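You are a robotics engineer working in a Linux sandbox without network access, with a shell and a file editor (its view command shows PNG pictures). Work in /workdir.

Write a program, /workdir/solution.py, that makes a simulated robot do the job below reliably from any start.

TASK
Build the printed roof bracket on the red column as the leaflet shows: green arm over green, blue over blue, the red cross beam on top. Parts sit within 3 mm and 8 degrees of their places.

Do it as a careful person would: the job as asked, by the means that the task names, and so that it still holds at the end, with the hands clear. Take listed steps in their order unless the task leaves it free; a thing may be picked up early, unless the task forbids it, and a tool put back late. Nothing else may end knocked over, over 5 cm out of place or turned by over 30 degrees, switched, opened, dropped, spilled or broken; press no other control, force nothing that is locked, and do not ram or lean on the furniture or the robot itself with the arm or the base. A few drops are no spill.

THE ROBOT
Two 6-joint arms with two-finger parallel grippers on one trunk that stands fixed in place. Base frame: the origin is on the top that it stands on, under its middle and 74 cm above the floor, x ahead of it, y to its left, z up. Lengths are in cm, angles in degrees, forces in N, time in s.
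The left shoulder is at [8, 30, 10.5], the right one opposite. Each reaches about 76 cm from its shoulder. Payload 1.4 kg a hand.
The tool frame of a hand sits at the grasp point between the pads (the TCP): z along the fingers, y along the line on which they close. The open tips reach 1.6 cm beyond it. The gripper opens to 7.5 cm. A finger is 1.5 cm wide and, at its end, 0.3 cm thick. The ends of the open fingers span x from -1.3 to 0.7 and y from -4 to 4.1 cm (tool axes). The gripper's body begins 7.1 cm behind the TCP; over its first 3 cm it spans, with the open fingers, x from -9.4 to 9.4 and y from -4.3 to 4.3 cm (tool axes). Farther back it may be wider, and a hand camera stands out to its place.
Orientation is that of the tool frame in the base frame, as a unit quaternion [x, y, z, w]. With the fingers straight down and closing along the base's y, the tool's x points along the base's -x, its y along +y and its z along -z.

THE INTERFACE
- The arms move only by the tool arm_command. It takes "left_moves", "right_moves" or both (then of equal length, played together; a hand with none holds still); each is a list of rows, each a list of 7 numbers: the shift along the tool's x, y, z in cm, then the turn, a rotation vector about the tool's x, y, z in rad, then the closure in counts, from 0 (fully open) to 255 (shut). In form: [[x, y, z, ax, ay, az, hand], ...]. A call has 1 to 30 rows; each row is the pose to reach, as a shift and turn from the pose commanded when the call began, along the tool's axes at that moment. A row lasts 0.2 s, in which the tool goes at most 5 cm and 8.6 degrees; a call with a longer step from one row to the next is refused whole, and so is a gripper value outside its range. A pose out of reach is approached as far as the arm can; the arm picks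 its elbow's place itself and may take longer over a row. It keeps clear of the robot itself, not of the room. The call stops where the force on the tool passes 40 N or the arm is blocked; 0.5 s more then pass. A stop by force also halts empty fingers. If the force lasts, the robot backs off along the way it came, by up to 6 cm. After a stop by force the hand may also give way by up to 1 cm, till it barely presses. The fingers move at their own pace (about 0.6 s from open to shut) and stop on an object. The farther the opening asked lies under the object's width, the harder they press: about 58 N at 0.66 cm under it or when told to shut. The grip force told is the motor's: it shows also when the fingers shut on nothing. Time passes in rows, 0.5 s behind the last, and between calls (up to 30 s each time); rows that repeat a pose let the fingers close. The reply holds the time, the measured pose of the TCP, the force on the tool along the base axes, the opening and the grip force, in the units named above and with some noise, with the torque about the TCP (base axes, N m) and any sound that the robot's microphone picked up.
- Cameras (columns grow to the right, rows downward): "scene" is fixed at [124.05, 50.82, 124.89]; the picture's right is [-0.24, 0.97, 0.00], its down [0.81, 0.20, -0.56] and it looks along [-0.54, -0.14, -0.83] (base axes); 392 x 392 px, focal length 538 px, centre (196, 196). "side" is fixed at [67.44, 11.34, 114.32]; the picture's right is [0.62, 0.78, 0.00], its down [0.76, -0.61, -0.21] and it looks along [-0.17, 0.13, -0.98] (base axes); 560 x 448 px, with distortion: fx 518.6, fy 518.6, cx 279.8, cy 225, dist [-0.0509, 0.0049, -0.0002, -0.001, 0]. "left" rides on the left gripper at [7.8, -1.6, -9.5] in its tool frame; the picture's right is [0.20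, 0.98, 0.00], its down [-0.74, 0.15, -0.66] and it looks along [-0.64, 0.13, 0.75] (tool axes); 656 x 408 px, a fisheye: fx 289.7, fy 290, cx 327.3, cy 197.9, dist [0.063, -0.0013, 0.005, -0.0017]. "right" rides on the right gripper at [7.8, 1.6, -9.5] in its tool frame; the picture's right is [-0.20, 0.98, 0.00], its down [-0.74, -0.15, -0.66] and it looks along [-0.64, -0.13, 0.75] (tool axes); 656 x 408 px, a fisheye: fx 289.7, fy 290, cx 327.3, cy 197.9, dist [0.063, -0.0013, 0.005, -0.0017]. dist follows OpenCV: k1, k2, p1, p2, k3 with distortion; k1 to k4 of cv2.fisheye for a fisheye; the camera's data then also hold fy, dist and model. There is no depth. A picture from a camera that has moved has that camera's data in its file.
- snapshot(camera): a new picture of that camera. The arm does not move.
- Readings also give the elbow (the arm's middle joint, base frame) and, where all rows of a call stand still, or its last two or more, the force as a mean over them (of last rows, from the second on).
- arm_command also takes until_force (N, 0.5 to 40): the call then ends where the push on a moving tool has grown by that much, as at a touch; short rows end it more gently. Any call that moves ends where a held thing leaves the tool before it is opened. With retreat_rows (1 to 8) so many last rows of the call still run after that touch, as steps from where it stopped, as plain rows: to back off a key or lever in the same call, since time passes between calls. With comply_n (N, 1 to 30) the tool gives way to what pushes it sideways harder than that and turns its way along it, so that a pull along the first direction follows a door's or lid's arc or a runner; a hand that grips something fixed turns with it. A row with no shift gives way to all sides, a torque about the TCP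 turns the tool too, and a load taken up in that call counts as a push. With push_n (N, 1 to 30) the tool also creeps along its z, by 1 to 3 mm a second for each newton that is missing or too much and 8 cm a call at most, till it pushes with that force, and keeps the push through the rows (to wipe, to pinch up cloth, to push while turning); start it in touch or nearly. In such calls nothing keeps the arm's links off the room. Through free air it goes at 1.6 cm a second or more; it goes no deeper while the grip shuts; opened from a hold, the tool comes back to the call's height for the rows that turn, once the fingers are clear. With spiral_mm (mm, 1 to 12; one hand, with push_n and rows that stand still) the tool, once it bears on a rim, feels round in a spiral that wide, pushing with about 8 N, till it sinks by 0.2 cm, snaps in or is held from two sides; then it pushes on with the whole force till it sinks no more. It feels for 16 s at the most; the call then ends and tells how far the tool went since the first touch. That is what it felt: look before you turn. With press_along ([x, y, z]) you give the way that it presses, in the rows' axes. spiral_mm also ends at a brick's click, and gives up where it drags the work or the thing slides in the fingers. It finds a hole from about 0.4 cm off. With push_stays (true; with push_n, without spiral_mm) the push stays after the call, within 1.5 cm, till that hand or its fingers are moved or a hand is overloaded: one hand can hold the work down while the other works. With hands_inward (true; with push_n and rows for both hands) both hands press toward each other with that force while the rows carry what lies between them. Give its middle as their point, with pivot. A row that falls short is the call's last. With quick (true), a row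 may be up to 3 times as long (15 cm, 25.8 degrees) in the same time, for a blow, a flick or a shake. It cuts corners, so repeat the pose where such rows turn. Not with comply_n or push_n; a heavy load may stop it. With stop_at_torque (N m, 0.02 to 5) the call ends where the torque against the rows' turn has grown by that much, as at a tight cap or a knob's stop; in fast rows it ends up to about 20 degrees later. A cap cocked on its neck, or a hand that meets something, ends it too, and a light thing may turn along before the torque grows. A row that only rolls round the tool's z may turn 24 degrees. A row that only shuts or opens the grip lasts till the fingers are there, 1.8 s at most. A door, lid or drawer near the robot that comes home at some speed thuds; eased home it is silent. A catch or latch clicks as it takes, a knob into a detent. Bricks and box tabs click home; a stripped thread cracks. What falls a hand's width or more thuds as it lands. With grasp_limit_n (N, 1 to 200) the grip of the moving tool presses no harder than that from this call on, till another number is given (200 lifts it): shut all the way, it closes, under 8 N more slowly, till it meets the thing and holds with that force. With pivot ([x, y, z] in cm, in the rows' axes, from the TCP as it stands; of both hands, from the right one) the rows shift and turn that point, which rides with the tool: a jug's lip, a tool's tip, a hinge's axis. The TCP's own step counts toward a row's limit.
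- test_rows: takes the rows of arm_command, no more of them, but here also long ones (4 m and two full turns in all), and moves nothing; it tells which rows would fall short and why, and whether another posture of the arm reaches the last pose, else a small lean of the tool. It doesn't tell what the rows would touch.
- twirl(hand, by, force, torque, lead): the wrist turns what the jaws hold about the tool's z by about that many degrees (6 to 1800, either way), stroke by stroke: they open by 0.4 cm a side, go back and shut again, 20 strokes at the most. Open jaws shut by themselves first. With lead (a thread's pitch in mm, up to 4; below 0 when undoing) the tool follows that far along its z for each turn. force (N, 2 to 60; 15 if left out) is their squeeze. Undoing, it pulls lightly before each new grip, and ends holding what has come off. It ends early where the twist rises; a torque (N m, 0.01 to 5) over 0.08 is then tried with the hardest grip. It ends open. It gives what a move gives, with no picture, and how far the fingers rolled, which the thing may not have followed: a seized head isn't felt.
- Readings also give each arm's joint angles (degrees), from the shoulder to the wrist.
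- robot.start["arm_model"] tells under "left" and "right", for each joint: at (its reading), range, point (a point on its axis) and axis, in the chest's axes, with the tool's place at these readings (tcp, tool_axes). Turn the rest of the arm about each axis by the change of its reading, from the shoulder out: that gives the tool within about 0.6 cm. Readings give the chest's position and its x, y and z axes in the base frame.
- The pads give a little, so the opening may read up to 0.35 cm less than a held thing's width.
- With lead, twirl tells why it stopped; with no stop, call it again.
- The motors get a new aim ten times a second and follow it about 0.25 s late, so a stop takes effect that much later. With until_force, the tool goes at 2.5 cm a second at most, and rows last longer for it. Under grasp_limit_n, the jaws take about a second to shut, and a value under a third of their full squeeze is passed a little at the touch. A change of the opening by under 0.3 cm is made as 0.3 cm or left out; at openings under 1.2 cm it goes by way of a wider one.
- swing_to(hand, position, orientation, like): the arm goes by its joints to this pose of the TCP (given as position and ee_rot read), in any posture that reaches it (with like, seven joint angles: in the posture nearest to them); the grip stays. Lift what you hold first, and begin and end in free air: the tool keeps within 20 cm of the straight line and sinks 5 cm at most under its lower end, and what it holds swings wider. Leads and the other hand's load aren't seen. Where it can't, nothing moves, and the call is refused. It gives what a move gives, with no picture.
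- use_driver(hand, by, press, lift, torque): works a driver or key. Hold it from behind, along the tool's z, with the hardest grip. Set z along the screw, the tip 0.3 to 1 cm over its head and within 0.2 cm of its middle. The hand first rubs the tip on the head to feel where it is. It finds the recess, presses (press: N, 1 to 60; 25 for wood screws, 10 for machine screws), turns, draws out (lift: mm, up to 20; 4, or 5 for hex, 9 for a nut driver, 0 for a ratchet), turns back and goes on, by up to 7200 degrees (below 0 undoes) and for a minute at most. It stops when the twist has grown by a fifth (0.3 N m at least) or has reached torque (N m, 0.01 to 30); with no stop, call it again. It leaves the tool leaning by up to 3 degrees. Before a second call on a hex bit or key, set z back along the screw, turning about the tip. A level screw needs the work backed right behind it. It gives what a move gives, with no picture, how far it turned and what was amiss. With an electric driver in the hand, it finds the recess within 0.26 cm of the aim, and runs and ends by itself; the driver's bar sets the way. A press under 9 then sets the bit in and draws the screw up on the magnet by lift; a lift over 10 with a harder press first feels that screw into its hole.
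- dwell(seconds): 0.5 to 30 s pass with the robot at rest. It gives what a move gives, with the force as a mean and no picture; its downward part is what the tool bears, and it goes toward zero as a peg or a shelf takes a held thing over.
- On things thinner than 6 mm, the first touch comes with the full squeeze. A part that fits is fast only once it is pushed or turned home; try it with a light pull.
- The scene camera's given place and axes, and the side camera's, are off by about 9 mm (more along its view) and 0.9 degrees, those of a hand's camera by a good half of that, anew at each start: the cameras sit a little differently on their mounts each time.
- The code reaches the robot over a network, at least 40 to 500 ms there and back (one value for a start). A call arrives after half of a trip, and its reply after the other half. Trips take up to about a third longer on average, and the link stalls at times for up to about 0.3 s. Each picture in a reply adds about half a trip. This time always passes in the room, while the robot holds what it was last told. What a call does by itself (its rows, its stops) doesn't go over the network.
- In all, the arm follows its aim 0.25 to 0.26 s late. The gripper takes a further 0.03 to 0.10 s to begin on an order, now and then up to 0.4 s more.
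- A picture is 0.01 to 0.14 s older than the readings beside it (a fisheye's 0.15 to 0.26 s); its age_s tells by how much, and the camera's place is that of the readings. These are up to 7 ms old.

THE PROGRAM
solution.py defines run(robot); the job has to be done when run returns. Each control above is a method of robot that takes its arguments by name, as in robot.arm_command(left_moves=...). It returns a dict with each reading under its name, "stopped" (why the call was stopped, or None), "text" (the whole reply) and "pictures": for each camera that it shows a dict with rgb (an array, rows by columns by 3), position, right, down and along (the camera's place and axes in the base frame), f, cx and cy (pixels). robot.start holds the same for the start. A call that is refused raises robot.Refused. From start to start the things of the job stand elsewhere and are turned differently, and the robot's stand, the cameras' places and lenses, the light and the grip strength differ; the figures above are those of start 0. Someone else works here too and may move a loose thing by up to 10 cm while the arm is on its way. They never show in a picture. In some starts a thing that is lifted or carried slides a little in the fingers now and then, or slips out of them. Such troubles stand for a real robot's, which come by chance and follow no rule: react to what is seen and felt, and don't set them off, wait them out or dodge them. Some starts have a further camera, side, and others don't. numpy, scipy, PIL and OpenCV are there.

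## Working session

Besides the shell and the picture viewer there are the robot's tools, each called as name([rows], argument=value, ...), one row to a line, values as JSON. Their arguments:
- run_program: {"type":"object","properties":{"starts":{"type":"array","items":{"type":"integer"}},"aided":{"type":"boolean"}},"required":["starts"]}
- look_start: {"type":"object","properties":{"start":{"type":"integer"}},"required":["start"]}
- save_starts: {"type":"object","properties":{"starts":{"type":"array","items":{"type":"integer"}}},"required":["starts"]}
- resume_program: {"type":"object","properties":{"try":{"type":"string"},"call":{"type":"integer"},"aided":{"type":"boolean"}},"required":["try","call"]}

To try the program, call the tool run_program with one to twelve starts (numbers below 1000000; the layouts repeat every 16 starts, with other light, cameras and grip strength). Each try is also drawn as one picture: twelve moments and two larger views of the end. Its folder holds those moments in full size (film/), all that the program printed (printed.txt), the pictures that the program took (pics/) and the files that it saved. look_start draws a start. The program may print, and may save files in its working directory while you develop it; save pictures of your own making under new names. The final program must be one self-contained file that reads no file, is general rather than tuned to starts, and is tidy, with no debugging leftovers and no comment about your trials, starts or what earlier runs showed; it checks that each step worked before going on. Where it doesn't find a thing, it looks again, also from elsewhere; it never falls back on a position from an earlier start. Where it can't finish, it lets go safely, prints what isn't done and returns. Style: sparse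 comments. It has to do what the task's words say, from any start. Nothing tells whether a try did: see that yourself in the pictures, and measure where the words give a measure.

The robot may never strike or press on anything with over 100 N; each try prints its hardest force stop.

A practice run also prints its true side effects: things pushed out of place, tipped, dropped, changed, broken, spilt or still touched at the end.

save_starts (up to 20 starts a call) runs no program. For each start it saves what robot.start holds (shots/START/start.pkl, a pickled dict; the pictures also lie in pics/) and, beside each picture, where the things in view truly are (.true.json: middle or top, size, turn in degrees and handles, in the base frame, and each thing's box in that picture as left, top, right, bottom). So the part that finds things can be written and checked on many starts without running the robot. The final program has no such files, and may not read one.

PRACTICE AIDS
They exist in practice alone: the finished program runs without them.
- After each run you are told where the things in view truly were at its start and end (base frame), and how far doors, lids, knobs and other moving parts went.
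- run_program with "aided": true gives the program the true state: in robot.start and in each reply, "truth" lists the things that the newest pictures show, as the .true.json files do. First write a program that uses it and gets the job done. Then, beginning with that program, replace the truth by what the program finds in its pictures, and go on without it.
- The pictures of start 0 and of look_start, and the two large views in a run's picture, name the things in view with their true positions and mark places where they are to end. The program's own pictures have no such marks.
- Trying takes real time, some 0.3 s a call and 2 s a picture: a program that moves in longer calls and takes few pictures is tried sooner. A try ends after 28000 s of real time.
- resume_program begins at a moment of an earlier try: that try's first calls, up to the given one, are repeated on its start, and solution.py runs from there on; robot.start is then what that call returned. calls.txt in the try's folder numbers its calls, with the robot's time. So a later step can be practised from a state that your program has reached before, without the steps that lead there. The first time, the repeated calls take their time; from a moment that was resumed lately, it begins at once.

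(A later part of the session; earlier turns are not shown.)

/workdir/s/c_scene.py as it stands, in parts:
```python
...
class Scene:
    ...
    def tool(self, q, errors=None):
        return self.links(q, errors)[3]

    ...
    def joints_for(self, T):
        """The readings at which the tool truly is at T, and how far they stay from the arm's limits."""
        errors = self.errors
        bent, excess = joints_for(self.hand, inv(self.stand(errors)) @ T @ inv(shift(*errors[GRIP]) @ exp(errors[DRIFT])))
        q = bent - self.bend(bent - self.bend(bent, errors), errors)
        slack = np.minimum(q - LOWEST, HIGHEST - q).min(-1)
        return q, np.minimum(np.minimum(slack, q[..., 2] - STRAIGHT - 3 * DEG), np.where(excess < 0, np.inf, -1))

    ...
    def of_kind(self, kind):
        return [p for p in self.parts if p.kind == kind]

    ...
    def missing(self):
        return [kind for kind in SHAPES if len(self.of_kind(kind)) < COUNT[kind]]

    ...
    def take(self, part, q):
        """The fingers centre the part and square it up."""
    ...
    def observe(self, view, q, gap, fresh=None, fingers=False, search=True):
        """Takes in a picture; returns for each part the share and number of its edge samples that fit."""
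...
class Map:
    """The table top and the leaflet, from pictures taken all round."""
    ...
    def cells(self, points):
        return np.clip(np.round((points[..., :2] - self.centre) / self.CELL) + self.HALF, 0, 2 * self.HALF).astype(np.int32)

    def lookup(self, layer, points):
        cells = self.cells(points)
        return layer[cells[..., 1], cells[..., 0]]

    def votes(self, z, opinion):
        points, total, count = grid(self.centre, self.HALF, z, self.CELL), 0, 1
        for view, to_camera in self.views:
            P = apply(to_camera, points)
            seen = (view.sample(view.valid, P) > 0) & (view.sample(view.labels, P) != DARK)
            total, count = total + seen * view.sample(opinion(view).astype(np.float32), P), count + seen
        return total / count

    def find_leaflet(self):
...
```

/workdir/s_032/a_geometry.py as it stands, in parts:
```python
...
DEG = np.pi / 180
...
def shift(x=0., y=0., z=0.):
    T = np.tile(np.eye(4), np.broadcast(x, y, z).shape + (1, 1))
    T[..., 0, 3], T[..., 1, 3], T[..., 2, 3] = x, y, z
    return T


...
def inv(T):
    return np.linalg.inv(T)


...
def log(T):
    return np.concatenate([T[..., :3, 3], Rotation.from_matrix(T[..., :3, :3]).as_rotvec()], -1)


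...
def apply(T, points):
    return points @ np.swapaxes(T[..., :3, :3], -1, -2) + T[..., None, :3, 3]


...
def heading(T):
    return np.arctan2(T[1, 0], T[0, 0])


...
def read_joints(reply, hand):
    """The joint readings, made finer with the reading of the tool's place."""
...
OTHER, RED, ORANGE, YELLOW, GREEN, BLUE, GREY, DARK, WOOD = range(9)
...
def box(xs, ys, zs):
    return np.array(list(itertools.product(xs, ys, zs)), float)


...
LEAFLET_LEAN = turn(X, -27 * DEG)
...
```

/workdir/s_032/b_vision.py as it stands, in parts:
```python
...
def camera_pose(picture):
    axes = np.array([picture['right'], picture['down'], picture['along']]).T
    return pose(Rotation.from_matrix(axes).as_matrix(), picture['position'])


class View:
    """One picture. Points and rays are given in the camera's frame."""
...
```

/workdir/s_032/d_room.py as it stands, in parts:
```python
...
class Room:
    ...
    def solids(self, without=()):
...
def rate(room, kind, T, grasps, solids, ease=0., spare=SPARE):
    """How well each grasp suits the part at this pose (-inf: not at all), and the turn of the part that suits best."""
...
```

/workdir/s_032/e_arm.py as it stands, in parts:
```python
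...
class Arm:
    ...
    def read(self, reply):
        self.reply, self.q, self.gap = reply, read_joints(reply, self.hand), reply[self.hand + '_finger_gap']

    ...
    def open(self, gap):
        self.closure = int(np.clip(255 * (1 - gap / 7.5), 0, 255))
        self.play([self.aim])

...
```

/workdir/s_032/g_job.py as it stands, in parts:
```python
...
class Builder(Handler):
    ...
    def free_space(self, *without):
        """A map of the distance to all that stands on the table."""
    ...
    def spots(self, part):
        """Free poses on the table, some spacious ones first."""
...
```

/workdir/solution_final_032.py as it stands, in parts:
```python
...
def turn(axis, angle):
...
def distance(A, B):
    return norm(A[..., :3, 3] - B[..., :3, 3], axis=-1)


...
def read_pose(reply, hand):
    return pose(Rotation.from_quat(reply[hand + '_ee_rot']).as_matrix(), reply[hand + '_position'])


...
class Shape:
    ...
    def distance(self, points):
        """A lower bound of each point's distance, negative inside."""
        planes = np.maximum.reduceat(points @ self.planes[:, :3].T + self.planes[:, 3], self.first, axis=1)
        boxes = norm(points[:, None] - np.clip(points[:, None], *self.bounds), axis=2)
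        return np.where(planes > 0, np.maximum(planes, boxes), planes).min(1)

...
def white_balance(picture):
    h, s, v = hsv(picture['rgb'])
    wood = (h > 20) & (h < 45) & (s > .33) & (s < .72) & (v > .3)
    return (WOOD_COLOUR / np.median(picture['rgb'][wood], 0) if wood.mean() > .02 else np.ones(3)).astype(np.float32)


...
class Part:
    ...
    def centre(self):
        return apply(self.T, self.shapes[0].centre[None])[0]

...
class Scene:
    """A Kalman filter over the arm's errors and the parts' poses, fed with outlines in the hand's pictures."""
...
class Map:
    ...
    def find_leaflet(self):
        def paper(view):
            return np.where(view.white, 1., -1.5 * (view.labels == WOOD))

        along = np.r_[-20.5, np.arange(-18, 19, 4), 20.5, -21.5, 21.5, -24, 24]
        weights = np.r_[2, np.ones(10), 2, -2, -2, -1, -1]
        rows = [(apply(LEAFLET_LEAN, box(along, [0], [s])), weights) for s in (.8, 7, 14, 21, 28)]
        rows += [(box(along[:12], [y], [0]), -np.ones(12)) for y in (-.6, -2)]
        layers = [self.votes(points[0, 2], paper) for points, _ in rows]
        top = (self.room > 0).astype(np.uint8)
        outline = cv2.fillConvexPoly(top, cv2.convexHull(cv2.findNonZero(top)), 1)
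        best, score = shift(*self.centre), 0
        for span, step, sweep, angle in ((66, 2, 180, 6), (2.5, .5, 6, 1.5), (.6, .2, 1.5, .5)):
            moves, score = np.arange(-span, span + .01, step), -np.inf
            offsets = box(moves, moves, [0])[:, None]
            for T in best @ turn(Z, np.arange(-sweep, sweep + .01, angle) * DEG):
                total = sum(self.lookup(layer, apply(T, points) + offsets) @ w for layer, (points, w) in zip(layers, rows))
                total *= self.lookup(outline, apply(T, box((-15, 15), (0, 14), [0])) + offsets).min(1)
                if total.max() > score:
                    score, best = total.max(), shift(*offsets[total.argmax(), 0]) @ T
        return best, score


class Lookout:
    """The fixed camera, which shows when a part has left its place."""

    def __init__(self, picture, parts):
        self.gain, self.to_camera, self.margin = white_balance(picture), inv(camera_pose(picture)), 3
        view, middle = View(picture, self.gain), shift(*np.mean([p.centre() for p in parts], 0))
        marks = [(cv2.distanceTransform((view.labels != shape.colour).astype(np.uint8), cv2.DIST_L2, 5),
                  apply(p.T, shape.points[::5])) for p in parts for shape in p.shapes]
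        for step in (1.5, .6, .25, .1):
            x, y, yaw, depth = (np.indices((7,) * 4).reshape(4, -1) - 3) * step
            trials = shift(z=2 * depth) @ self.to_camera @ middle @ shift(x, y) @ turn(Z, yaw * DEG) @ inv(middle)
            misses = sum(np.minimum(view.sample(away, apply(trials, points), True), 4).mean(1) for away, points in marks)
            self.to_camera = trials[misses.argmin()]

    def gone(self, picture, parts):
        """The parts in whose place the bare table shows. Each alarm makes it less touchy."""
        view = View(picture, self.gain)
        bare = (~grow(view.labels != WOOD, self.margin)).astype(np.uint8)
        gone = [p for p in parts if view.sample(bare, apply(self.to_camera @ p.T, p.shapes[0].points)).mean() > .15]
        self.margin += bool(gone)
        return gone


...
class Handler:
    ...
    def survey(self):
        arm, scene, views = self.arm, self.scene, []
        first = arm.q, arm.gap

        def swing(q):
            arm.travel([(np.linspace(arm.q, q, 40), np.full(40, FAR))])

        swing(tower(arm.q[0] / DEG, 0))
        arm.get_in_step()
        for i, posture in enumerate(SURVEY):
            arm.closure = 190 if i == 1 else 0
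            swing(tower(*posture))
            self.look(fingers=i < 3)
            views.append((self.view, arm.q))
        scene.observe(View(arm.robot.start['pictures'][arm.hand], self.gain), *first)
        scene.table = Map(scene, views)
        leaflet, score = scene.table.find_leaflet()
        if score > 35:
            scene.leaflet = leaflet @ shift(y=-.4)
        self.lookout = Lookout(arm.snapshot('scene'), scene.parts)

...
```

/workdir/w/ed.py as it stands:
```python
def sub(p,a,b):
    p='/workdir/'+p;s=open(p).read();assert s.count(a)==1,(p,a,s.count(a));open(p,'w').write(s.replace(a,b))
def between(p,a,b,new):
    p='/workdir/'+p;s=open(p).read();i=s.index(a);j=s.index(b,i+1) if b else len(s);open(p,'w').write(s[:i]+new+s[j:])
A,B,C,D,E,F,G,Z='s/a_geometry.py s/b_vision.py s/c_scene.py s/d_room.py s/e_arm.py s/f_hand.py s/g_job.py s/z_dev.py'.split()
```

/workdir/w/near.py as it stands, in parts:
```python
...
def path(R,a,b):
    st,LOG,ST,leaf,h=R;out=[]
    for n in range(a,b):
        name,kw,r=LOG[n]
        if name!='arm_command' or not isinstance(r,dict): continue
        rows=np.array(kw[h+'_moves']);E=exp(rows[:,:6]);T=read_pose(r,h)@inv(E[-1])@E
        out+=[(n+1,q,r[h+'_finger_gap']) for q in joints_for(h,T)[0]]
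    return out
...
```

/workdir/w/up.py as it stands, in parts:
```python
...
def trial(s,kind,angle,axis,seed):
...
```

```bash
cd /workdir && cat runs/032_start5010/calls.txt | tr '\n' ';'; ls runs/032_start5010/pics | tr '\n' ' '; f=$(ls runs/032_start5010/pics/*left.json | tail -1); cat $f; bash w/ev.sh 033/5010 0 140 170; cat s/e_arm.py; grep -n "def " s/a_geometry.py s/c_scene.py | cut -c1-130
```

```text
1 3.6 s arm_command;2 4.4 s swing_to;3 5.8 s arm_command;4 5.8 s snapshot;5 9.2 s arm_command;6 9.2 s snapshot;7 14.4 s arm_command;8 14.4 s snapshot;9 17.7 s arm_command;10 17.7 s snapshot;11 22.1 s arm_command;12 22.1 s snapshot;13 26.3 s arm_command;14 26.4 s snapshot;15 30.6 s arm_command;16 30.6 s snapshot;17 35.8 s arm_command;18 35.9 s snapshot;19 38.6 s arm_command;20 38.7 s snapshot;21 41.8 s arm_command;22 42.1 s snapshot;23 45.3 s arm_command;24 45.4 s snapshot;25 49.2 s snapshot;26 53.7 s arm_command;27 53.8 s snapshot;28 57.8 s arm_command;29 57.8 s snapshot;30 64.2 s arm_command;31 64.3 s snapshot;32 75.6 s arm_command;33 80.9 s arm_command;34 80.9 s snapshot;35 81.8 s arm_command;36 81.8 s snapshot;37 84.3 s arm_command;38 86.1 s arm_command;39 87.7 s arm_command;40 87.8 s snapshot;41 89.4 s arm_command;42 90.4 s arm_command;43 91.3 s arm_command;44 92.3 s arm_command;45 93.5 s arm_command;46 96.3 s arm_command;47 96.3 s snapshot;48 105.5 s arm_command;49 105.6 s snapshot;50 105.7 s snapshot;51 107.7 s arm_command;52 109.3 s arm_command;53 114.7 s arm_command;54 116.7 s arm_command;55 123.5 s arm_command;56 123.5 s snapshot;000_left.json 000_left.png 000_right.json 000_right.png 000_scene.json 000_scene.png 000_side.json 000_side.png 005_left.json 005_left.png 007_left.json 007_left.png 010_left.json 010_left.png 012_left.json 012_left.png 015_left.json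 015_left.png 017_left.json 017_left.png 020_left.json 020_left.png 023_left.json 023_left.png 025_left.json 025_left.png 028_left.json 028_left.png 030_left.json 030_left.png 031_scene.json 031_scene.png 033_left.json 033_left.png 036_left.json 036_left.png 039_left.json 039_left.png 044_scene.json 044_scene.png 046_left.json 046_left.png 051_left.json 051_left.png 059_left.json 059_left.png 062_scene.json 062_scene.png 063_left.json 063_left.png 071_left.json 071_left.png {"position": [37.63, 25.91, 14.65], "right": [0.5709, 0.7722, -0.279], "down": [0.4225, 0.015, 0.9063], "along": [0.7039, -0.6352, -0.3177], "f": 289.7, "cx": 327.3, "cy": 197.9, "fy": 290.0, "dist": [0.063, -0.0013, 0.005, -0.0017], "model": "fisheye", "age_s": 0.189} 31 62.9 PICK 0.8 block [53.1 22.46 -0. ] grasp [-0.57 0. 1.97] lean 15 [-10. 48. 58. 67. 12. 62.]
 44 84.7 PUT [ 18.57 -12.33 0. ] tilt 0
 45 84.7 look n=15 held 1.00/72 [0.9 0.2 -0.3 0.0 -0.1 0.4]
 48 91.9 look n=15 held 0.99/73 [0.9 0.3 -0.2 0.0 -0.2 0.4]
 55 102.5 PICK 0.8 block [65.54 27.5 0.03] grasp [ 0.74 -0. 1.96] lean 38 [ -1. 54. 54. 35. -10. -15.]
 70 127.2 PUT [51.05 59.19 0. ] tilt 0
 71 127.2 look n=15 held 0.99/70 [0.0 0.2 1.2 -0.0 0.6 0.0]
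 74 132.3 look n=15 held 1.00/70 [-0.2 0.2 1.6 0.1 0.0 0.1]
 81 143.0 PICK cross beam [60.09 52.6 0.02] grasp [-9.78 0. 1.76] lean 45 [ 30. 29. 100. 9. -20. -24.]
 95 168.2 look n=15 held 0.97/190 [-0.6 0.3 -0.5 0.3 -0.1 0.3]
 95 168.2 SWEEP arc 27 slope 0 block [73.43 38.99 -0.01] r 68.0 [-10.58 -5.46 0. ] [-3. 62. 41. 32. 10. 8.]
 98 173.5 look n=15 held 0.97/191 [-0.6 0.4 -0.4 0.3 -0.0 0.3]
 104 189.4 look n=15 held 0.98/191 [-0.7 0.4 -0.3 0.3 -0.0 0.3]
 104 189.4 SWEPT True (0.926829268292683, 41) [63.01 33.63 -0.01] r 57.1
 104 189.4 PUT [60.31 48.59 -0.03] tilt 0
 105 189.4 look n=15 held 0.98/191 [-0.7 0.4 -0.3 0.2 -0.0 0.4]
 108 194.1 look n=15 held 0.99/186 [-0.7 0.4 -0.3 0.2 -0.1 0.4]
 115 205.0 PICK 0.8 block [62.96 33.63 -0. ] grasp [ 0.74 -0. 1.96] lean 38 [-2. 53. 55. 42. 22. 31.]
 127 225.6 PUT [27.35 -0.37 0. ] tilt 0
 128 225.6 look n=15 held 0.99/69 [0.3 0.3 -0.3 0.1 -0.2 0.2]
 131 230.9 look n=15 held 1.00/65 [0.3 0.3 -0.4 0.1 -0.1 0.1]
 138 241.9 PICK cross beam [60.23 48.49 0.01] grasp [-0. -9.78 1.76] lean 45 [ 1. 51. 60. 52. 41. 63.]
# ---------------------------------------------------------------- moving

class Arm:
    """Moves one arm so that its readings follow given postures."""

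    def __init__(self, robot, hand):
        self.robot, self.hand, self.closure = robot, hand, 0
        self.read(robot.start)
        self.lose_track()

    def read(self, reply):
        self.reply, self.q, self.gap = reply, read_joints(reply, self.hand), reply[self.hand + '_finger_gap']

    def lose_track(self):
        self.aim, self.wanted, self.in_step = self.q, self.q, False

    def get_in_step(self):
        """Rows count from the commanded pose, which only an absolute move makes known again."""
        T = links(self.hand, self.aim)[3]
        try:
            self.read(self.robot.swing_to(hand=self.hand, position=T[:3, 3].tolist(),
                                          orientation=Rotation.from_matrix(T[:3, :3]).as_quat().tolist(),
                                          like=list(self.reply[self.hand + '_joint angles'])))
            self.in_step = True
        except self.robot.Refused:
            pass

    def play(self, aims, **options):
        for first in range(0, len(aims), 30):
            chunk = np.array(aims[first:first + 30])
            rows = log(inv(links(self.hand, self.aim)[3]) @ links(self.hand, chunk)[3]).tolist()
            try:
                self.read(self.robot.arm_command(**{self.hand + '_moves': [r + [self.closure] for r in rows]}, **options))
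            except self.robot.Refused as refusal:
                self.lose_track()
                raise Setback(str(refusal))
            self.aim = chunk[-1]
            short = [key for key in self.reply if 'out of reach' in key]
            if self.reply['stopped'] or short:
                self.lose_track()
                raise Setback(self.reply['stopped'] or short[0])

    def paced(self, postures, pace):
        """The path in rows of `pace` cm, shorter ones near its ends."""
        tools = links(self.hand, postures)[3]
        steps = log(inv(tools[:-1]) @ tools[1:])
        lengths = np.maximum(norm(steps[:, :3], axis=1), 27 * norm(steps[:, 3:], axis=1))
        rows = np.r_[0, np.cumsum(lengths / pace + 1e-9)]
        count = int(np.ceil(rows[-1])) + 2
        speed = np.minimum(np.minimum(np.arange(count) + 1, count - np.arange(count)), 2.5)
        at = np.cumsum(speed) / speed.sum() * rows[-1]
        return np.stack([np.interp(at, rows, joint) for joint in postures.T], 1)

    def travel(self, legs):
        aims = np.vstack([self.paced(q, np.clip(1.1 * np.minimum(free[1:], free[:-1]), .7, 3.2)) for q, free in legs])
        aims += np.linspace(1, 0, len(aims))[:, None] * (self.aim - legs[0][0][0])
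        self.wanted = legs[-1][0][-1]
        self.play(list(aims) + [aims[-1]])

    def glide(self, postures, pace, gain=0.):
        """Goes along, making up for `gain` times the error that the last move left."""
        offset = self.aim - self.wanted + gain * (self.wanted - self.q)
        aims = self.paced(postures, pace) + offset
        self.wanted = postures[-1]
        self.play(aims)

    def nudge(self, goal):
        self.wanted = goal
        self.play([self.aim + np.clip(.8 * (goal - self.q), -3 * DEG, 3 * DEG)] * 2)

    def shake(self, postures):
        self.play(postures + self.aim - self.wanted)

    def open(self, gap):
        self.closure = int(np.clip(255 * (1 - gap / 7.5), 0, 255))
        self.play([self.aim])

    def shut(self, force=40):
        self.closure = 255
        self.play([self.aim], grasp_limit_n=force)

    def snapshot(self, camera=None):
        return self.robot.snapshot(camera=camera or self.hand)['pictures'][camera or self.hand]
s/a_geometry.py:26:    def __init__(self, part):
s/a_geometry.py:36:    def __init__(self, part):
s/a_geometry.py:46:def shift(x=0., y=0., z=0.):
s/a_geometry.py:52:def turn(axis, angle):
s/a_geometry.py:61:def pose(rotation, position):
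s/a_geometry.py:67:def inv(T):
s/a_geometry.py:71:def exp(twist):
s/a_geometry.py:75:def log(T):
s/a_geometry.py:79:def adjoint(T):
s/a_geometry.py:84:def apply(T, points):
s/a_geometry.py:88:def unit(v):
s/a_geometry.py:92:def heading(T):
s/a_geometry.py:96:def distance(A, B):
s/a_geometry.py:111:def links(hand, q):
s/a_geometry.py:119:def joints_for(hand, T):
s/a_geometry.py:137:def gravity_load(hand, q):
s/a_geometry.py:149:def read_pose(reply, hand):
s/a_geometry.py:153:def read_joints(reply, hand):
s/a_geometry.py:170:    def __init__(self, colour, pieces, step=.12):
s/a_geometry.py:196:    def distance(self, points):
s/a_geometry.py:202:    def cast(self, origin, rays):
s/a_geometry.py:216:def box(xs, ys, zs):
s/a_geometry.py:220:def tiers(*levels, x=0.):
s/a_geometry.py:224:def discs(*levels, sides=32):
s/a_geometry.py:229:def bar(profile, half):
s/a_geometry.py:233:def around(piece, quarters):
s/a_geometry.py:240:def arm_shape(colour, half):
s/a_geometry.py:291:def finger_shape(side):
s/a_geometry.py:302:def tilts(kind, angles):
s/a_geometry.py:310:def levelled(T):
s/c_scene.py:12:def spread(T, shifts, turns):
s/c_scene.py:18:def gripped(T, shifts, turns):
s/c_scene.py:23:def lying(T):
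s/c_scene.py:27:def nearly(T, level):
s/c_scene.py:31:def anyhow(T):
s/c_scene.py:36:    def __init__(self, kind, T):
s/c_scene.py:42:    def centre(self):
s/c_scene.py:45:    def upright(self):
s/c_scene.py:49:def symmetries(kind):
s/c_scene.py:54:def nearest_twin(kind, T, near):
s/c_scene.py:58:def misfit(kind, T, goal):
s/c_scene.py:66:    def __init__(self, hand, mount):
s/c_scene.py:74:    def stand(self, errors):
s/c_scene.py:78:    def bend(self, q, errors):
s/c_scene.py:81:    def links(self, q, errors=None):
s/c_scene.py:86:    def tool(self, q, errors=None):
s/c_scene.py:89:    def camera_mount(self, errors=None):
s/c_scene.py:92:    def camera(self, q):
s/c_scene.py:95:    def joints_for(self, T):
s/c_scene.py:103:    def sensitivity(self, q, errors):
s/c_scene.py:107:    def of_kind(self, kind):
s/c_scene.py:110:    def loose(self):
s/c_scene.py:113:    def slot(self, part):
s/c_scene.py:117:    def reset(self, part, T, cov):
s/c_scene.py:125:    def loosen(self, part, shifts, turns):
s/c_scene.py:129:    def tie(self, part, anchor, relative, shifts, turns):
s/c_scene.py:140:    def fixed(self, part):
s/c_scene.py:145:    def missing(self):
s/c_scene.py:148:    def surplus(self, kind):
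s/c_scene.py:151:    def forget(self, part, hint=True):
s/c_scene.py:159:    def take(self, part, q):
s/c_scene.py:171:    def wander(self, q):
s/c_scene.py:180:    def bodies(self, q, gap, errors=None, poses=None):
s/c_scene.py:189:    def fit(self, view, q, gap, fresh, skip, earlier=None):
s/c_scene.py:256:    def observe(self, view, q, gap, fresh=None, fingers=False, search=True):
s/c_scene.py:288:    def follow_load(self, view, q, gap, fit, fresh, skip):
s/c_scene.py:305:    def follow_strays(self, view, q, gap, fit, fresh, skip):
s/c_scene.py:327:    def find_new(self, view, q, gap, fit, skip):
s/c_scene.py:333:        def in_reach(p):
s/c_scene.py:343:    def weigh_rivals(self, view, q, gap, fit, fresh, skip, parts):
s/c_scene.py:358:    def adopt(self, kind, poses, looks):
s/c_scene.py:388:    def __init__(self, scene, views):
s/c_scene.py:401:    def cells(self, points):
s/c_scene.py:404:    def lookup(self, layer, points):
s/c_scene.py:408:    def votes(self, z, opinion):
s/c_scene.py:416:    def find_leaflet(self):
s/c_scene.py:417:        def paper(view):
s/c_scene.py:442:    def __init__(self, picture, parts):
s/c_scene.py:453:    def gone(self, picture, parts):
s/c_scene.py:462:def share(fit, part):
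s/c_scene.py:466:def merit(fit, part):
```

```bash
cd /workdir && cat > w/r5010.py <<'EOF'
import os;os.environ['OMP_NUM_THREADS']=os.environ['OPENBLAS_NUM_THREADS']='1'
import sys,glob,pickle,json,time,numpy as np
np.set_printoptions(precision=2,suppress=True,linewidth=190)
exec(''.join(open(f).read() for f in sorted(glob.glob('/workdir/s/[a-y]_*.py'))))
D='/workdir/runs/032_start5010/pics/'
st=pickle.load(open('/workdir/runs/033_start5010/log.pkl','rb'))[0];h='left'
def pic(n):
    p=json.load(open(D+n+'.json'));p['rgb']=cv2.imread(D+n+'.png')[...,::-1].copy();return p
class R:
    start=st
    class Refused(Exception): pass
def make(verbose=False):
    b=Builder(R,h);sc=b.scene
    def qof(p): return joints_for(h,camera_pose(p)@inv(sc.mount))[0]
    def look(n,gap,**k):
        p=pic(n+'_left');b.arm.q=b.arm.aim=b.arm.wanted=qof(p);b.arm.gap=gap;b.arm.snapshot=lambda *a:p;b.look(**k)
        if verbose: print(n,b.arm.q/DEG,len(sc.parts),[(p.kind,p.T[:2,3]) for p in sc.parts if p.kind in('block',) and p.T[0,3]>50])
    views=[]
    for i,n in enumerate('005 007 010 012 015 017 020 023 025 028 030'.split()):
        look(n,7.5*(1-190/255) if i==1 else 7.5,fingers=i<3);views.append((b.view,b.arm.q))
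    sc.observe(View(pic('000_left'),b.gain),read_joints(st,h),7.5)
    sc.table=Map(sc,views);L,s=sc.table.find_leaflet();sc.leaflet=L@shift(y=-.4)
    for n in '033 036 039'.split(): look(n,7.5)
    look('046',3.54,fingers=True);look('051',3.54,search=False)
    X_=sc.of_kind('cross beam')[0];b.origin=X_.T
    sc.take(X_,sc.joints_for(shift(z=-.4)@b.tool())[0])
    look('059',1.65,search=False);look('063',1.65,search=False)
    return b,look
if __name__=='__main__':
    b,look=make(True);sc=b.scene
    look('071',1.65)
    print('leaflet',sc.leaflet[:3,3],heading(sc.leaflet)/DEG,'missing',sc.missing(),'grasp',inv(sc.held.T))
    S=list(b.spots(sc.held));print(len(S))
    now=b.room.solids([sc.held])
    for T,w in S[:40]: print(T[:2,3],round(heading(T)/DEG%90),round(w,2),rate(b.room,'cross beam',T,inv(sc.held.T)[None],now,.15)[0])
    t=sc.table;img=np.dstack([np.clip(t.room*25,0,255),np.clip(np.minimum(b.free_space(),t.room-1.5)>1.2,0,1)*200,(b.free_space()==0)*255]).astype(np.uint8)
    for T,w in S: cv2.circle(img,tuple(map(int,t.cells(T[None,:3,3])[0])),1,(255,255,255),-1)
    cv2.imwrite('/workdir/w/map5010.png',cv2.resize(img[::-1],None,fx=2.5,fy=2.5,interpolation=0))
EOF
python w/r5010.py
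```

```text
005 [-0.29 -4.87 68.04 86.03  0.03  0.24] 6 [('block', array([75.6, 54.1])), ('block', array([52.46, 21.74])), ('block', array([73.6, 36.9])), ('block', array([65.33, 25.99])), ('block', array([80.83, 42.  ]))]
007 [-30.1   -5.03  68.12  85.93  -0.11  -0.06] 6 [('block', array([74.2 , 56.05])), ('block', array([52.47, 22.6 ])), ('block', array([72.99, 38.73])), ('block', array([65.17, 27.43])), ('block', array([80.01, 44.19]))]
010 [-55.03  -4.84  67.82  86.14  -0.02 -89.94] 9 [('block', array([74.03, 56.45])), ('block', array([52.58, 22.89])), ('block', array([72.94, 39.14])), ('block', array([65.23, 27.8 ])), ('block', array([79.89, 44.63]))]
012 [-20.43  -5.04  68.35  85.81   0.35 -89.8 ] 12 [('block', array([74.15, 56.31])), ('block', array([52.69, 22.74])), ('block', array([73.13, 39.02])), ('block', array([65.4 , 27.66])), ('block', array([80.11, 44.51]))]
015 [ 19.64  -5.    67.84  86.05   0.4  -89.84] 15 [('block', array([74.91, 55.72])), ('block', array([52.84, 22.1 ])), ('block', array([73.35, 38.46])), ('block', array([65.7 , 26.93])), ('block', array([80.81, 43.79]))]
017 [ 54.76  -5.26  68.47  85.76   0.1  -90.  ] 15 [('block', array([74.87, 55.78])), ('block', array([52.89, 22.11])), ('block', array([73.39, 38.49])), ('block', array([65.75, 26.97])), ('block', array([80.82, 43.87]))]
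020 [30.14 -5.3  68.52 85.76 -0.   -0.02] 15 [('block', array([74.89, 55.73])), ('block', array([52.88, 22.11])), ('block', array([73.39, 38.47])), ('block', array([65.72, 26.95])), ('block', array([80.81, 43.82]))]
023 [54.83 -5.17 68.25 85.66 -0.04 89.71] 15 [('block', array([74.92, 55.66])), ('block', array([52.89, 22.07])), ('block', array([73.4, 38.4])), ('block', array([65.72, 26.89])), ('block', array([80.82, 43.75]))]
025 [20.23 -4.8  67.86 86.13 -0.29 89.85] 15 [('block', array([74.98, 55.79])), ('block', array([52.96, 22.15])), ('block', array([73.46, 38.53])), ('block', array([65.79, 27.  ])), ('block', array([80.87, 43.89]))]
028 [-19.69  -5.12  68.33  85.69  -0.14  89.87] 15 [('block', array([74.93, 55.87])), ('block', array([53.06, 22.14])), ('block', array([73.49, 38.59])), ('block', array([65.83, 27.05])), ('block', array([80.86, 43.98]))]
030 [-54.88  -4.66  67.39  86.24   0.03  89.93] 15 [('block', array([74.85, 56.12])), ('block', array([53.1 , 22.28])), ('block', array([73.49, 38.81])), ('block', array([65.85, 27.25])), ('block', array([80.83, 44.24]))]
033 [ -5.55   2.81 104.14  62.42   3.2   36.  ] 15 [('block', array([74.65, 56.36])), ('block', array([53.08, 22.46])), ('block', array([73.41, 39.05])), ('block', array([65.76, 27.51])), ('block', array([80.66, 44.51]))]
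036 [ 14.17  25.34  84.13  73.59 -12.98 -54.26] 15 [('block', array([74.6 , 56.31])), ('block', array([53.06, 22.44])), ('block', array([73.36, 39.01])), ('block', array([65.67, 27.47])), ('block', array([80.6 , 44.46]))]
039 [ -7.36  18.02  90.37  60.    11.61 110.18] 15 [('block', array([74.63, 56.32])), ('block', array([53.08, 22.44])), ('block', array([73.44, 39.01])), ('block', array([65.64, 27.49])), ('block', array([80.61, 44.46]))]
046 [ 30.58  23.68  93.7   22.21 -19.41 -23.65] 15 [('block', array([74.61, 56.34])), ('block', array([53.07, 22.45])), ('block', array([73.43, 39.02])), ('block', array([65.61, 27.5 ])), ('block', array([80.6 , 44.48]))]
051 [ 30.78  29.26 100.7    9.96 -19.67 -23.62] 15 [('block', array([74.62, 56.34])), ('block', array([53.07, 22.44])), ('block', array([73.43, 39.02])), ('block', array([65.62, 27.5 ])), ('block', array([80.61, 44.48]))]
059 [ 30.87  25.7   93.65  23.41 -19.5  -23.52] 15 [('block', array([74.62, 56.34])), ('block', array([53.07, 22.45])), ('block', array([73.43, 39.02])), ('block', array([65.61, 27.5 ])), ('block', array([80.61, 44.48]))]
063 [-16.51  61.75  32.41  52.71  28.49  46.04] 15 [('block', array([74.59, 56.43])), ('block', array([53.08, 22.5 ])), ('block', array([73.43, 39.11])), ('block', array([65.62, 27.57])), ('block', array([80.61, 44.58]))]
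071 [ -8.98  21.41  86.07  51.17 -26.36 -29.96] 15 [('block', array([74.58, 56.43])), ('block', array([53.08, 22.49])), ('block', array([73.44, 39.1 ])), ('block', array([80.6 , 44.58])), ('block', array([57.92, 22.07]))]
leaflet [72.73 75.93  0.  ] 145.5 missing [] grasp [[-0.7  -0.01  0.71 -9.75]
 [-0.01  1.    0.   -0.04]
 [-0.71 -0.   -0.7   1.68]
 [ 0.    0.    0.    1.  ]]
0
```

View /workdir/w/map5010.png

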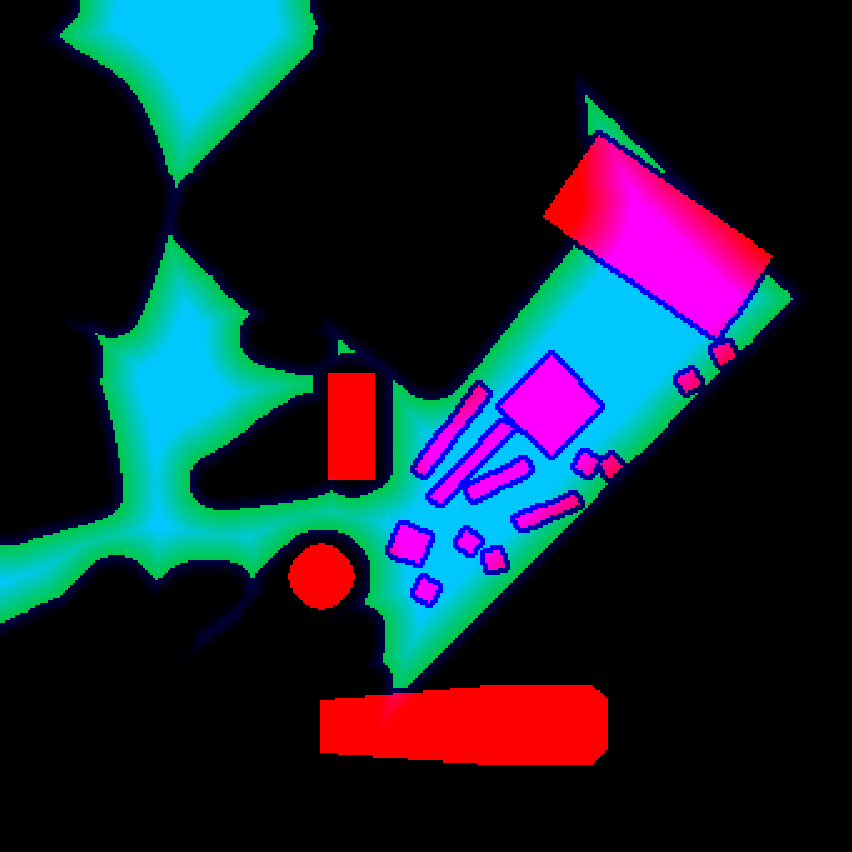

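```bash
cd /workdir && grep -n "LEAFLET" s/*.py | head; grep -n -A32 "^def white_balance" s/b_vision.py; grep -n -A45 "^class View" s/b_vision.py | tail -32; cat > w/l5010.py <<'EOF'
from r5010 import *
b,look=make();sc=b.scene;m=sc.table
print(m.find_leaflet()[1],b.gain)
L33=pickle.load(open('/workdir/runs/033_start5010/log.pkl','rb'))[3]@shift(y=.4);print(L33[:2,3],heading(L33)/DEG)
def paper(view): return np.where(view.white, 1., -1.5 * (view.labels == WOOD))
along = np.r_[-20.5, np.arange(-18, 19, 4), 20.5, -21.5, 21.5, -24, 24]
weights = np.r_[2, np.ones(10), 2, -2, -2, -1, -1]
rows = [(apply(LEAFLET_LEAN, box(along, [0], [s])), weights) for s in (.8, 7, 14, 21, 28)]
rows += [(box(along[:12], [y], [0]), -np.ones(12)) for y in (-.6, -2)]
layers = [m.votes(points[0, 2], paper) for points, _ in rows]
for T in (L33,sc.leaflet@shift(y=.4)):
    s=[m.lookup(l,apply(T,p))@w for l,(p,w) in zip(layers,rows)];print(np.array(s),sum(s))
ims=[]
for i,n in zip((0,4,5,6,7,8),'005 015 017 020 023 025'.split()):
    a=pic(n+'_left')['rgb'][...,::-1].copy();v=m.views[i][0];c=a.copy();w=v.white
    if w.shape!=a.shape[:2]: w=cv2.resize(w.astype(np.uint8),a.shape[1::-1])>0
    c[w]=(255,0,255);ims.append(cv2.resize(np.vstack([a,c]),None,fx=.7,fy=.7))
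cv2.imwrite('/workdir/w/l5010.png',np.vstack([np.hstack(ims[:3]),np.hstack(ims[3:])]))
EOF
cd w && python l5010.py; ls /workdir/runs/*/log.pkl | wc -l; ls /workdir/w | tr '\n' ' '
```

```text
s/a_geometry.py:281:LEAFLET_LEAN = turn(X, -27 * DEG)
s/a_geometry.py:282:LEAFLET = Shape(GREY, [apply(LEAFLET_LEAN, box((-21, 21), (0, .3), (0, 30.2))), box((-21, 21), (0, 19.3), (0, .5)),
s/b_vision.py:274:        known = np.array([b.shape.colour == colour or b.shape is LEAFLET for b in bodies] + [False])[hit]
s/c_scene.py:187:        return bodies if self.leaflet is None else bodies + [Body(LEAFLET, from_table @ self.leaflet, None)]
s/c_scene.py:422:        rows = [(apply(LEAFLET_LEAN, box(along, [0], [s])), weights) for s in (.8, 7, 14, 21, 28)]
s/d_room.py:59:            solids.append(Solid(LEAFLET, scene.leaflet))
16:def white_balance(picture):
17-    h, s, v = hsv(picture['rgb'])
18-    wood = (h > 20) & (h < 45) & (s > .33) & (s < .72) & (v > .3)
19-    return (WOOD_COLOUR / np.median(picture['rgb'][wood], 0) if wood.mean() > .02 else np.ones(3)).astype(np.float32)
20-
21-
22-def camera_pose(picture):
23-    axes = np.array([picture['right'], picture['down'], picture['along']]).T
24-    return pose(Rotation.from_matrix(axes).as_matrix(), picture['position'])
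25-
26-
27-class View:
28-    """One picture. Points and rays are given in the camera's frame."""
29-
30-    def __init__(self, picture, gain):
31-        self.lens, self.f = picture, picture['f']
32-        self.image = picture['rgb'].astype(np.float32) * gain
33-        h, s, v = hsv(cv2.GaussianBlur(self.image, (0, 0), .7))
34-        self.labels = np.zeros(h.shape, np.uint8)
35-        self.labels[s < .3] = GREY
36-        self.labels[(h > 24) & (h < 36) & (s >= .33)] = WOOD
37-        self.labels[(v < .4) & (s < .45)] = DARK
38-        for colour, low, high, vivid in ((RED, -14, 11, .5), (ORANGE, 11, 23, .64), (YELLOW, 34.5, 55, .62),
39-                                         (YELLOW, 39, 55, .45), (GREEN, 65, 150, .3), (BLUE, 214, 260, .28)):
40-            self.labels[((h - low) % 360 < high - low) & (s > vivid) & (v > .08)] = colour
41-        self.white = (s < .22) & (v > .55)
42-        black = cv2.morphologyEx((picture['rgb'].max(2) < 9).astype(np.uint8), cv2.MORPH_OPEN, np.ones((5, 5)))
43-        self.valid = cv2.erode(1 - black, np.ones((7, 7)), borderValue=0)
44-
45-    def project(self, P):
46-        lens, k = self.lens, self.lens.get('dist')
47-        if lens.get('model') == 'fisheye':
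48-            r = np.hypot(P[..., 0], P[..., 1]) + 1e-9
41-        self.white = (s < .22) & (v > .55)
42-        black = cv2.morphologyEx((picture['rgb'].max(2) < 9).astype(np.uint8), cv2.MORPH_OPEN, np.ones((5, 5)))
43-        self.valid = cv2.erode(1 - black, np.ones((7, 7)), borderValue=0)
44-
45-    def project(self, P):
46-        lens, k = self.lens, self.lens.get('dist')
47-        if lens.get('model') == 'fisheye':
48-            r = np.hypot(P[..., 0], P[..., 1]) + 1e-9
49-            angle = np.minimum(np.arctan2(r, P[..., 2]), 1.5)
50-            scale = angle * np.polyval([k[3], k[2], k[1], k[0], 1], angle ** 2) / r
51-        else:
52-            scale = 1 / np.maximum(P[..., 2], 1e-3)
53-            if k is not None:
54-                scale = scale * (1 + k[0] * np.minimum((P[..., 0] ** 2 + P[..., 1] ** 2) * scale ** 2, 2))
55-        return np.stack([self.f * scale * P[..., 0] + lens['cx'],
56-                         lens.get('fy', self.f) * scale * P[..., 1] + lens['cy']], -1).astype(np.float32)
57-
58-    def rays(self):
59-        """The line of sight of each pixel."""
60-        lens, angles = self.lens, np.linspace(0, 1.5, 300)
61-        rows, columns = np.indices(self.labels.shape)
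62-        offsets = np.stack([columns - lens['cx'], (rows - lens['cy']) * self.f / lens.get('fy', self.f)], -1)
63-        radii = self.project(np.c_[np.sin(angles), 0 * angles, np.cos(angles)])[:, 0] - lens['cx']
64-        angle = np.interp(norm(offsets, axis=2, keepdims=True), radii, angles)
65-        return np.concatenate([np.sin(angle) * unit(offsets), np.cos(angle)], 2)
66-
67-    def sample(self, layer, P, smooth=False):
68-        uv = self.project(P if P.ndim == 3 else P[:, None])
69-        values = cv2.remap(layer, uv, None, cv2.INTER_LINEAR if smooth else cv2.INTER_NEAREST)
70-        return values if P.ndim == 3 else values[:, 0]
71-
72-    def across(self, layer, edges, pixels, smooth=False):
48.39345238095238 [0.99 0.89 0.85]
[35.3 55. ] 50.00000000000001
[15.74 10.61  8.07  3.24  4.3  11.13 14.76] 67.84345238095237
[-9.94  8.19  6.84  6.74  6.65 15.17 14.75] 48.39345238095238
50
a.png a1.png a1.txt a2.txt b.png ba.pkl ba.py bias1.pkl bias1.py bias1b.py bias2.py bias3.py bias4.py blk.py cal0.pkl cam.py camres.py cmpi.py col.py crop.py dr.py dry.py e1.py e2.py e3.py e4.py e7.py e8.py e9.py e_a.py e_b.py e_c.py ed.py edge.py ends.py ends031.txt endst.py ev.sh f0.txt f1.txt fa.txt fake.py fakeall.sh fin.py fin2.py fin3.py g0.txt g1.py g1.txt geo.py gf.py gf2.py gf3.py gr1.py gr2.py gr3.py ins.py k0.pkl kin.py km.py l5010.png l5010.py lag.py lf0.py lf1.py lf2.py lf3.py lf4.py lib0.py load.py loc.py map5010.png maperr.py mos.py mos_scene0.png mos_scene1.png mos_side0.png mos_side1.png multi.py mv.py near.py o1.txt o2.txt only_provide.py ov.py ov.txt p1.py p2.py p3.py p4.py p5.py p6.py plan_view.py plot.py plot0.png plot1.png r5010.py r_1.txt r_2.txt r_a.txt r_b.txt r_graze.txt r_none.txt r_shape.txt redo.py rel.py replay.py ro.py ro2.py ro3.py s7.pkl sc0.pkl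 sc11.pkl sc13.pkl sc3.pkl sc5.pkl sc9.pkl sd0.pkl sd11.pkl sd13.pkl sd3.pkl sd5.pkl sd9.pkl shapefit.py show.py sl.py slides.py soak1.py sol.py survey_run.py sv0.py sv1.py sv2.py sv3.py sv4.py sv_methods.py sv_plain.txt sv_plain2.txt sv_rich2.txt sw1.py t1.py t10.py t2.py t3.py t4.py t5.py t6.py t7.py t8.py t9.py tile.py touch_leaf.py u1.py u10.py u11.py u12.py u13.py u14.py u15.py u2.py u3.py u4.py u5.py u6.py u7.py u8.py u9.py up.py up2.py up3.py v0.pkl v1.pkl v1.py v2.py v3.py v4.py variants.py z1.py z2.py 
```

View /workdir/w/l5010.png

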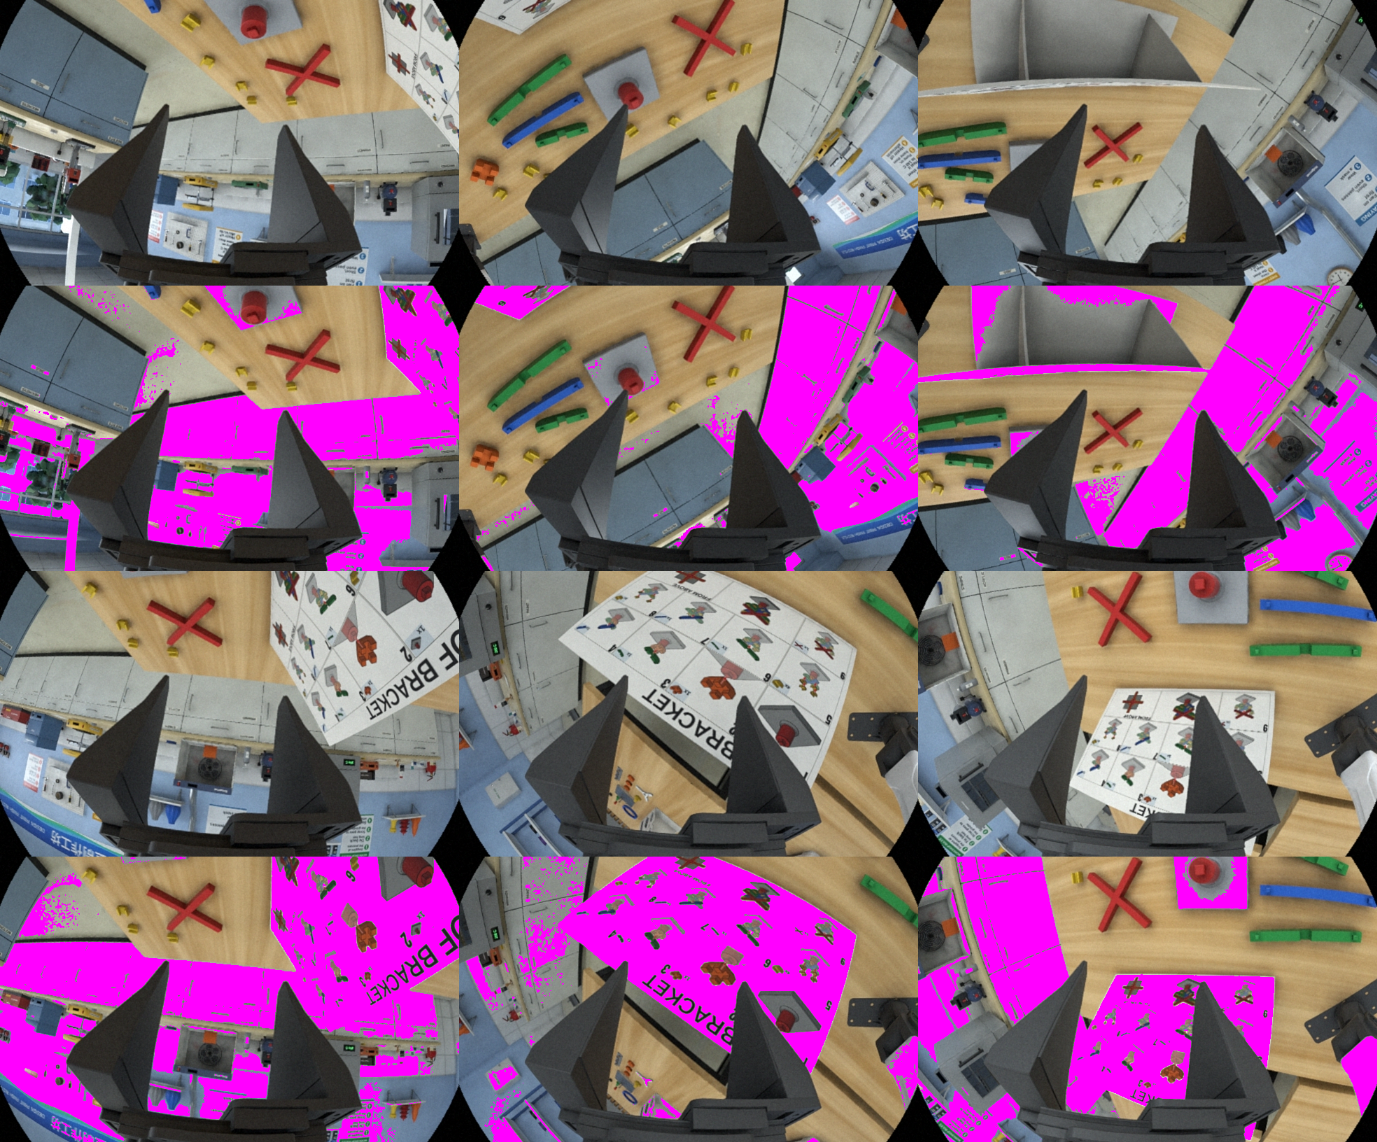

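```bash
cd /workdir/w && cat > e_d.py <<'EOF'
from ed import *
sub(C,'''    def find_leaflet(self):
        def paper''','''    def find_leaflet(self, faces):
        """The pose, with its front toward this point, in which the leaflet suits the pictures best, and how well."""
        def paper''')
between(C,'''        best, score = shift(*self.centre), 0
''','''

class Lookout''','''        found = [(shift(*self.centre), 0)]
        for span, step, sweep, angle, keep in ((66, 1.5, 180, 5, 12), (2.5, .5, 4.5, 1.5, 1), (.6, .2, 1.5, .5, 1)):
            moves, trials = np.arange(-span, span + .01, step), []
            offsets = box(moves, moves, [0])[:, None]
            for T in np.vstack([best @ turn(Z, np.arange(-sweep, sweep + .01, angle) * DEG) for best, _ in found]):
                total = sum(self.lookup(layer, apply(T, points) + offsets) @ w for layer, (points, w) in zip(layers, rows))
                total *= self.lookup(outline, apply(T, box((-15, 15), (0, 14), [0])) + offsets).min(1)
                total *= apply(inv(T), faces - offsets[:, 0])[:, 1] < 0
                trials.append((shift(*offsets[total.argmax(), 0]) @ T, total.max()))
            found = sorted(trials, key=lambda trial: -trial[1])[:keep]
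        return found[0]
''')
sub(F,'scene.table.find_leaflet()','scene.table.find_leaflet(np.median([p.centre() for p in scene.parts], 0))')
EOF
python e_d.py && cat > lfall.py <<'EOF'
import os;os.environ['OMP_NUM_THREADS']=os.environ['OPENBLAS_NUM_THREADS']='1'
import sys,glob,pickle,json,time,re,numpy as np
np.set_printoptions(precision=1,suppress=True,linewidth=190)
exec(''.join(open(f).read() for f in sorted(glob.glob('/workdir/s/[a-y]_*.py'))));cv2.setNumThreads(1)
OLD={};exec(open('/workdir/solution_final_032.py').read(),OLD)
def pic(f):
    p=json.load(open(f[:-4]+'.json'));p['rgb']=cv2.imread(f)[...,::-1].copy();return p
st=pickle.load(open('/workdir/shots/0/start.pkl','rb'))
runs=sorted(sum([glob.glob('/workdir/runs/%s*'%a) for a in sys.argv[2:]],[]))[int(sys.argv[1])::2]
for d in runs:
    s=int(d.split('start')[1]);h='right' if s%16 in(3,10,11,13) else 'left'
    files=sorted(glob.glob(d+'/pics/*_%s.png'%h),key=lambda f:int(os.path.basename(f).split('_')[0]))
    if len(files)<12: continue
    sc=Scene(h,inv(read_pose(st,h))@camera_pose(st['pictures'][h]));views=[]
    for i,f in enumerate(files[1:12]):
        p=pic(f);g=white_balance(p) if i==0 else g;v=View(p,g);q=joints_for(h,camera_pose(p)@inv(sc.mount))[0]
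        sc.observe(v,q,7.5*(1-190/255) if i==1 else 7.5,fingers=i<3);views.append((v,q))
    m=Map(sc,views);t=time.process_time();L,sn=m.find_leaflet(np.median([p.centre() for p in sc.parts],0));t=time.process_time()-t
    O,so=OLD['Map'].find_leaflet(m)
    print('%2d'%(s%16),d.split('/')[-1],len(sc.parts),L[:2,3],'%.1f  %.0f'%(heading(L)/DEG,sn),'t%.1f'%t,'' if distance(L,O)<1 else 'OLD %s %.0f %.0f'%(O[:2,3],heading(O)/DEG,so),flush=True)
EOF
(python lfall.py 0 028 029 030 031 032 033 > o1.txt 2>&1 &  python lfall.py 1 028 029 030 031 032 033 > o2.txt 2>&1; wait); sort -n o1.txt o2.txt
```

```text
 0 029_start96 15 [31.9 53.6] 45.0  84 t2.8 
 0 031_start112 15 [32.5 53.8] 45.5  87 t2.7 
 0 032_start5008 15 [31.8 53.8] 45.0  82 t2.6 
 1 031_start113 15 [33.  47.5] 41.5  69 t2.7 
 1 032_start5009 15 [33.  47.7] 41.5  69 t2.7 
 2 029_start98 15 [35.7 55.2] 51.0  65 t2.6 
 2 031_start114 15 [35.7 55.2] 51.0  70 t2.6 
 2 032_start5010 15 [35.1 55.2] 49.5  64 t2.5 
 2 033_start5010 15 [34.7 55. ] 48.5  67 t2.7 OLD [74.8 74.5] 140 49
 3 031_start115 15 [ 49.1 -17.8] -43.5  99 t2.6 
 3 032_start5011 15 [ 49.3 -18. ] -42.5  97 t2.5 
 4 029_start84 15 [33.7 56.2] 49.5  82 t2.8 
 4 030_start100 15 [33.7 56.2] 49.5  80 t2.8 
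 4 031_start116 15 [33.2 56.2] 51.0  83 t2.7 
 4 032_start5012 15 [33.3 56. ] 50.0  79 t2.9 
 5 030_start101 15 [33.7 49.5] 44.0  71 t3.0 
 5 031_start117 15 [33.8 49.7] 44.5  69 t2.7 
 5 032_start5013 15 [34.  49.8] 45.0  71 t2.9 
 6 030_start102 15 [33.2 54.5] 51.0  78 t2.7 
 6 031_start118 15 [33.2 54.5] 51.0  82 t2.7 
 7 030_start103 15 [37.7 56.2] 44.5  78 t2.6 
 7 031_start119 15 [37.7 56.4] 44.5  79 t2.5 
 8 030_start104 15 [34.3 46.3] 46.5  79 t2.7 
 8 031_start120 15 [34.2 46. ] 46.0  78 t2.9 
 9 030_start105 15 [35.9 47.4] 48.5  73 t2.8 
 9 031_start121 14 [36.3 48. ] 50.0  78 t2.7 
10 030_start106 15 [ 55.2 -19.2] -49.5  99 t2.6 
10 031_start122 15 [ 55.2 -19.7] -49.5  96 t2.5 
11 030_start107 14 [ 43.  -10.5] -46.5  95 t2.7 
11 031_start123 14 [ 43.  -10.5] -46.5  96 t2.5 
12 030_start108 15 [30.6 49.3] 40.5  86 t2.8 
12 032_start124 15 [30.6 49.3] 40.5  85 t2.7 
13 030_start109 15 [ 63.8 -32.2] -49.5  88 t2.8 
13 032_start125 15 [ 64.  -32.5] -48.5  84 t2.7 
13 032_start5021 15 [ 64.  -32.5] -48.5  85 t2.7 
14 030_start110 15 [37.8 46.5] 44.5  80 t2.7 
14 032_start126 15 [37.3 46.2] 44.5  81 t2.8 
14 032_start5022 14 [37.9 46.6] 45.0  80 t2.7 
15 029_start95 15 [34.  46.6] 43.5  74 t2.7 
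15 030_start111 15 [34. 47.] 43.5  77 t2.7 
15 032_start127 15 [34.5 47.2] 43.5  81 t2.9 
```

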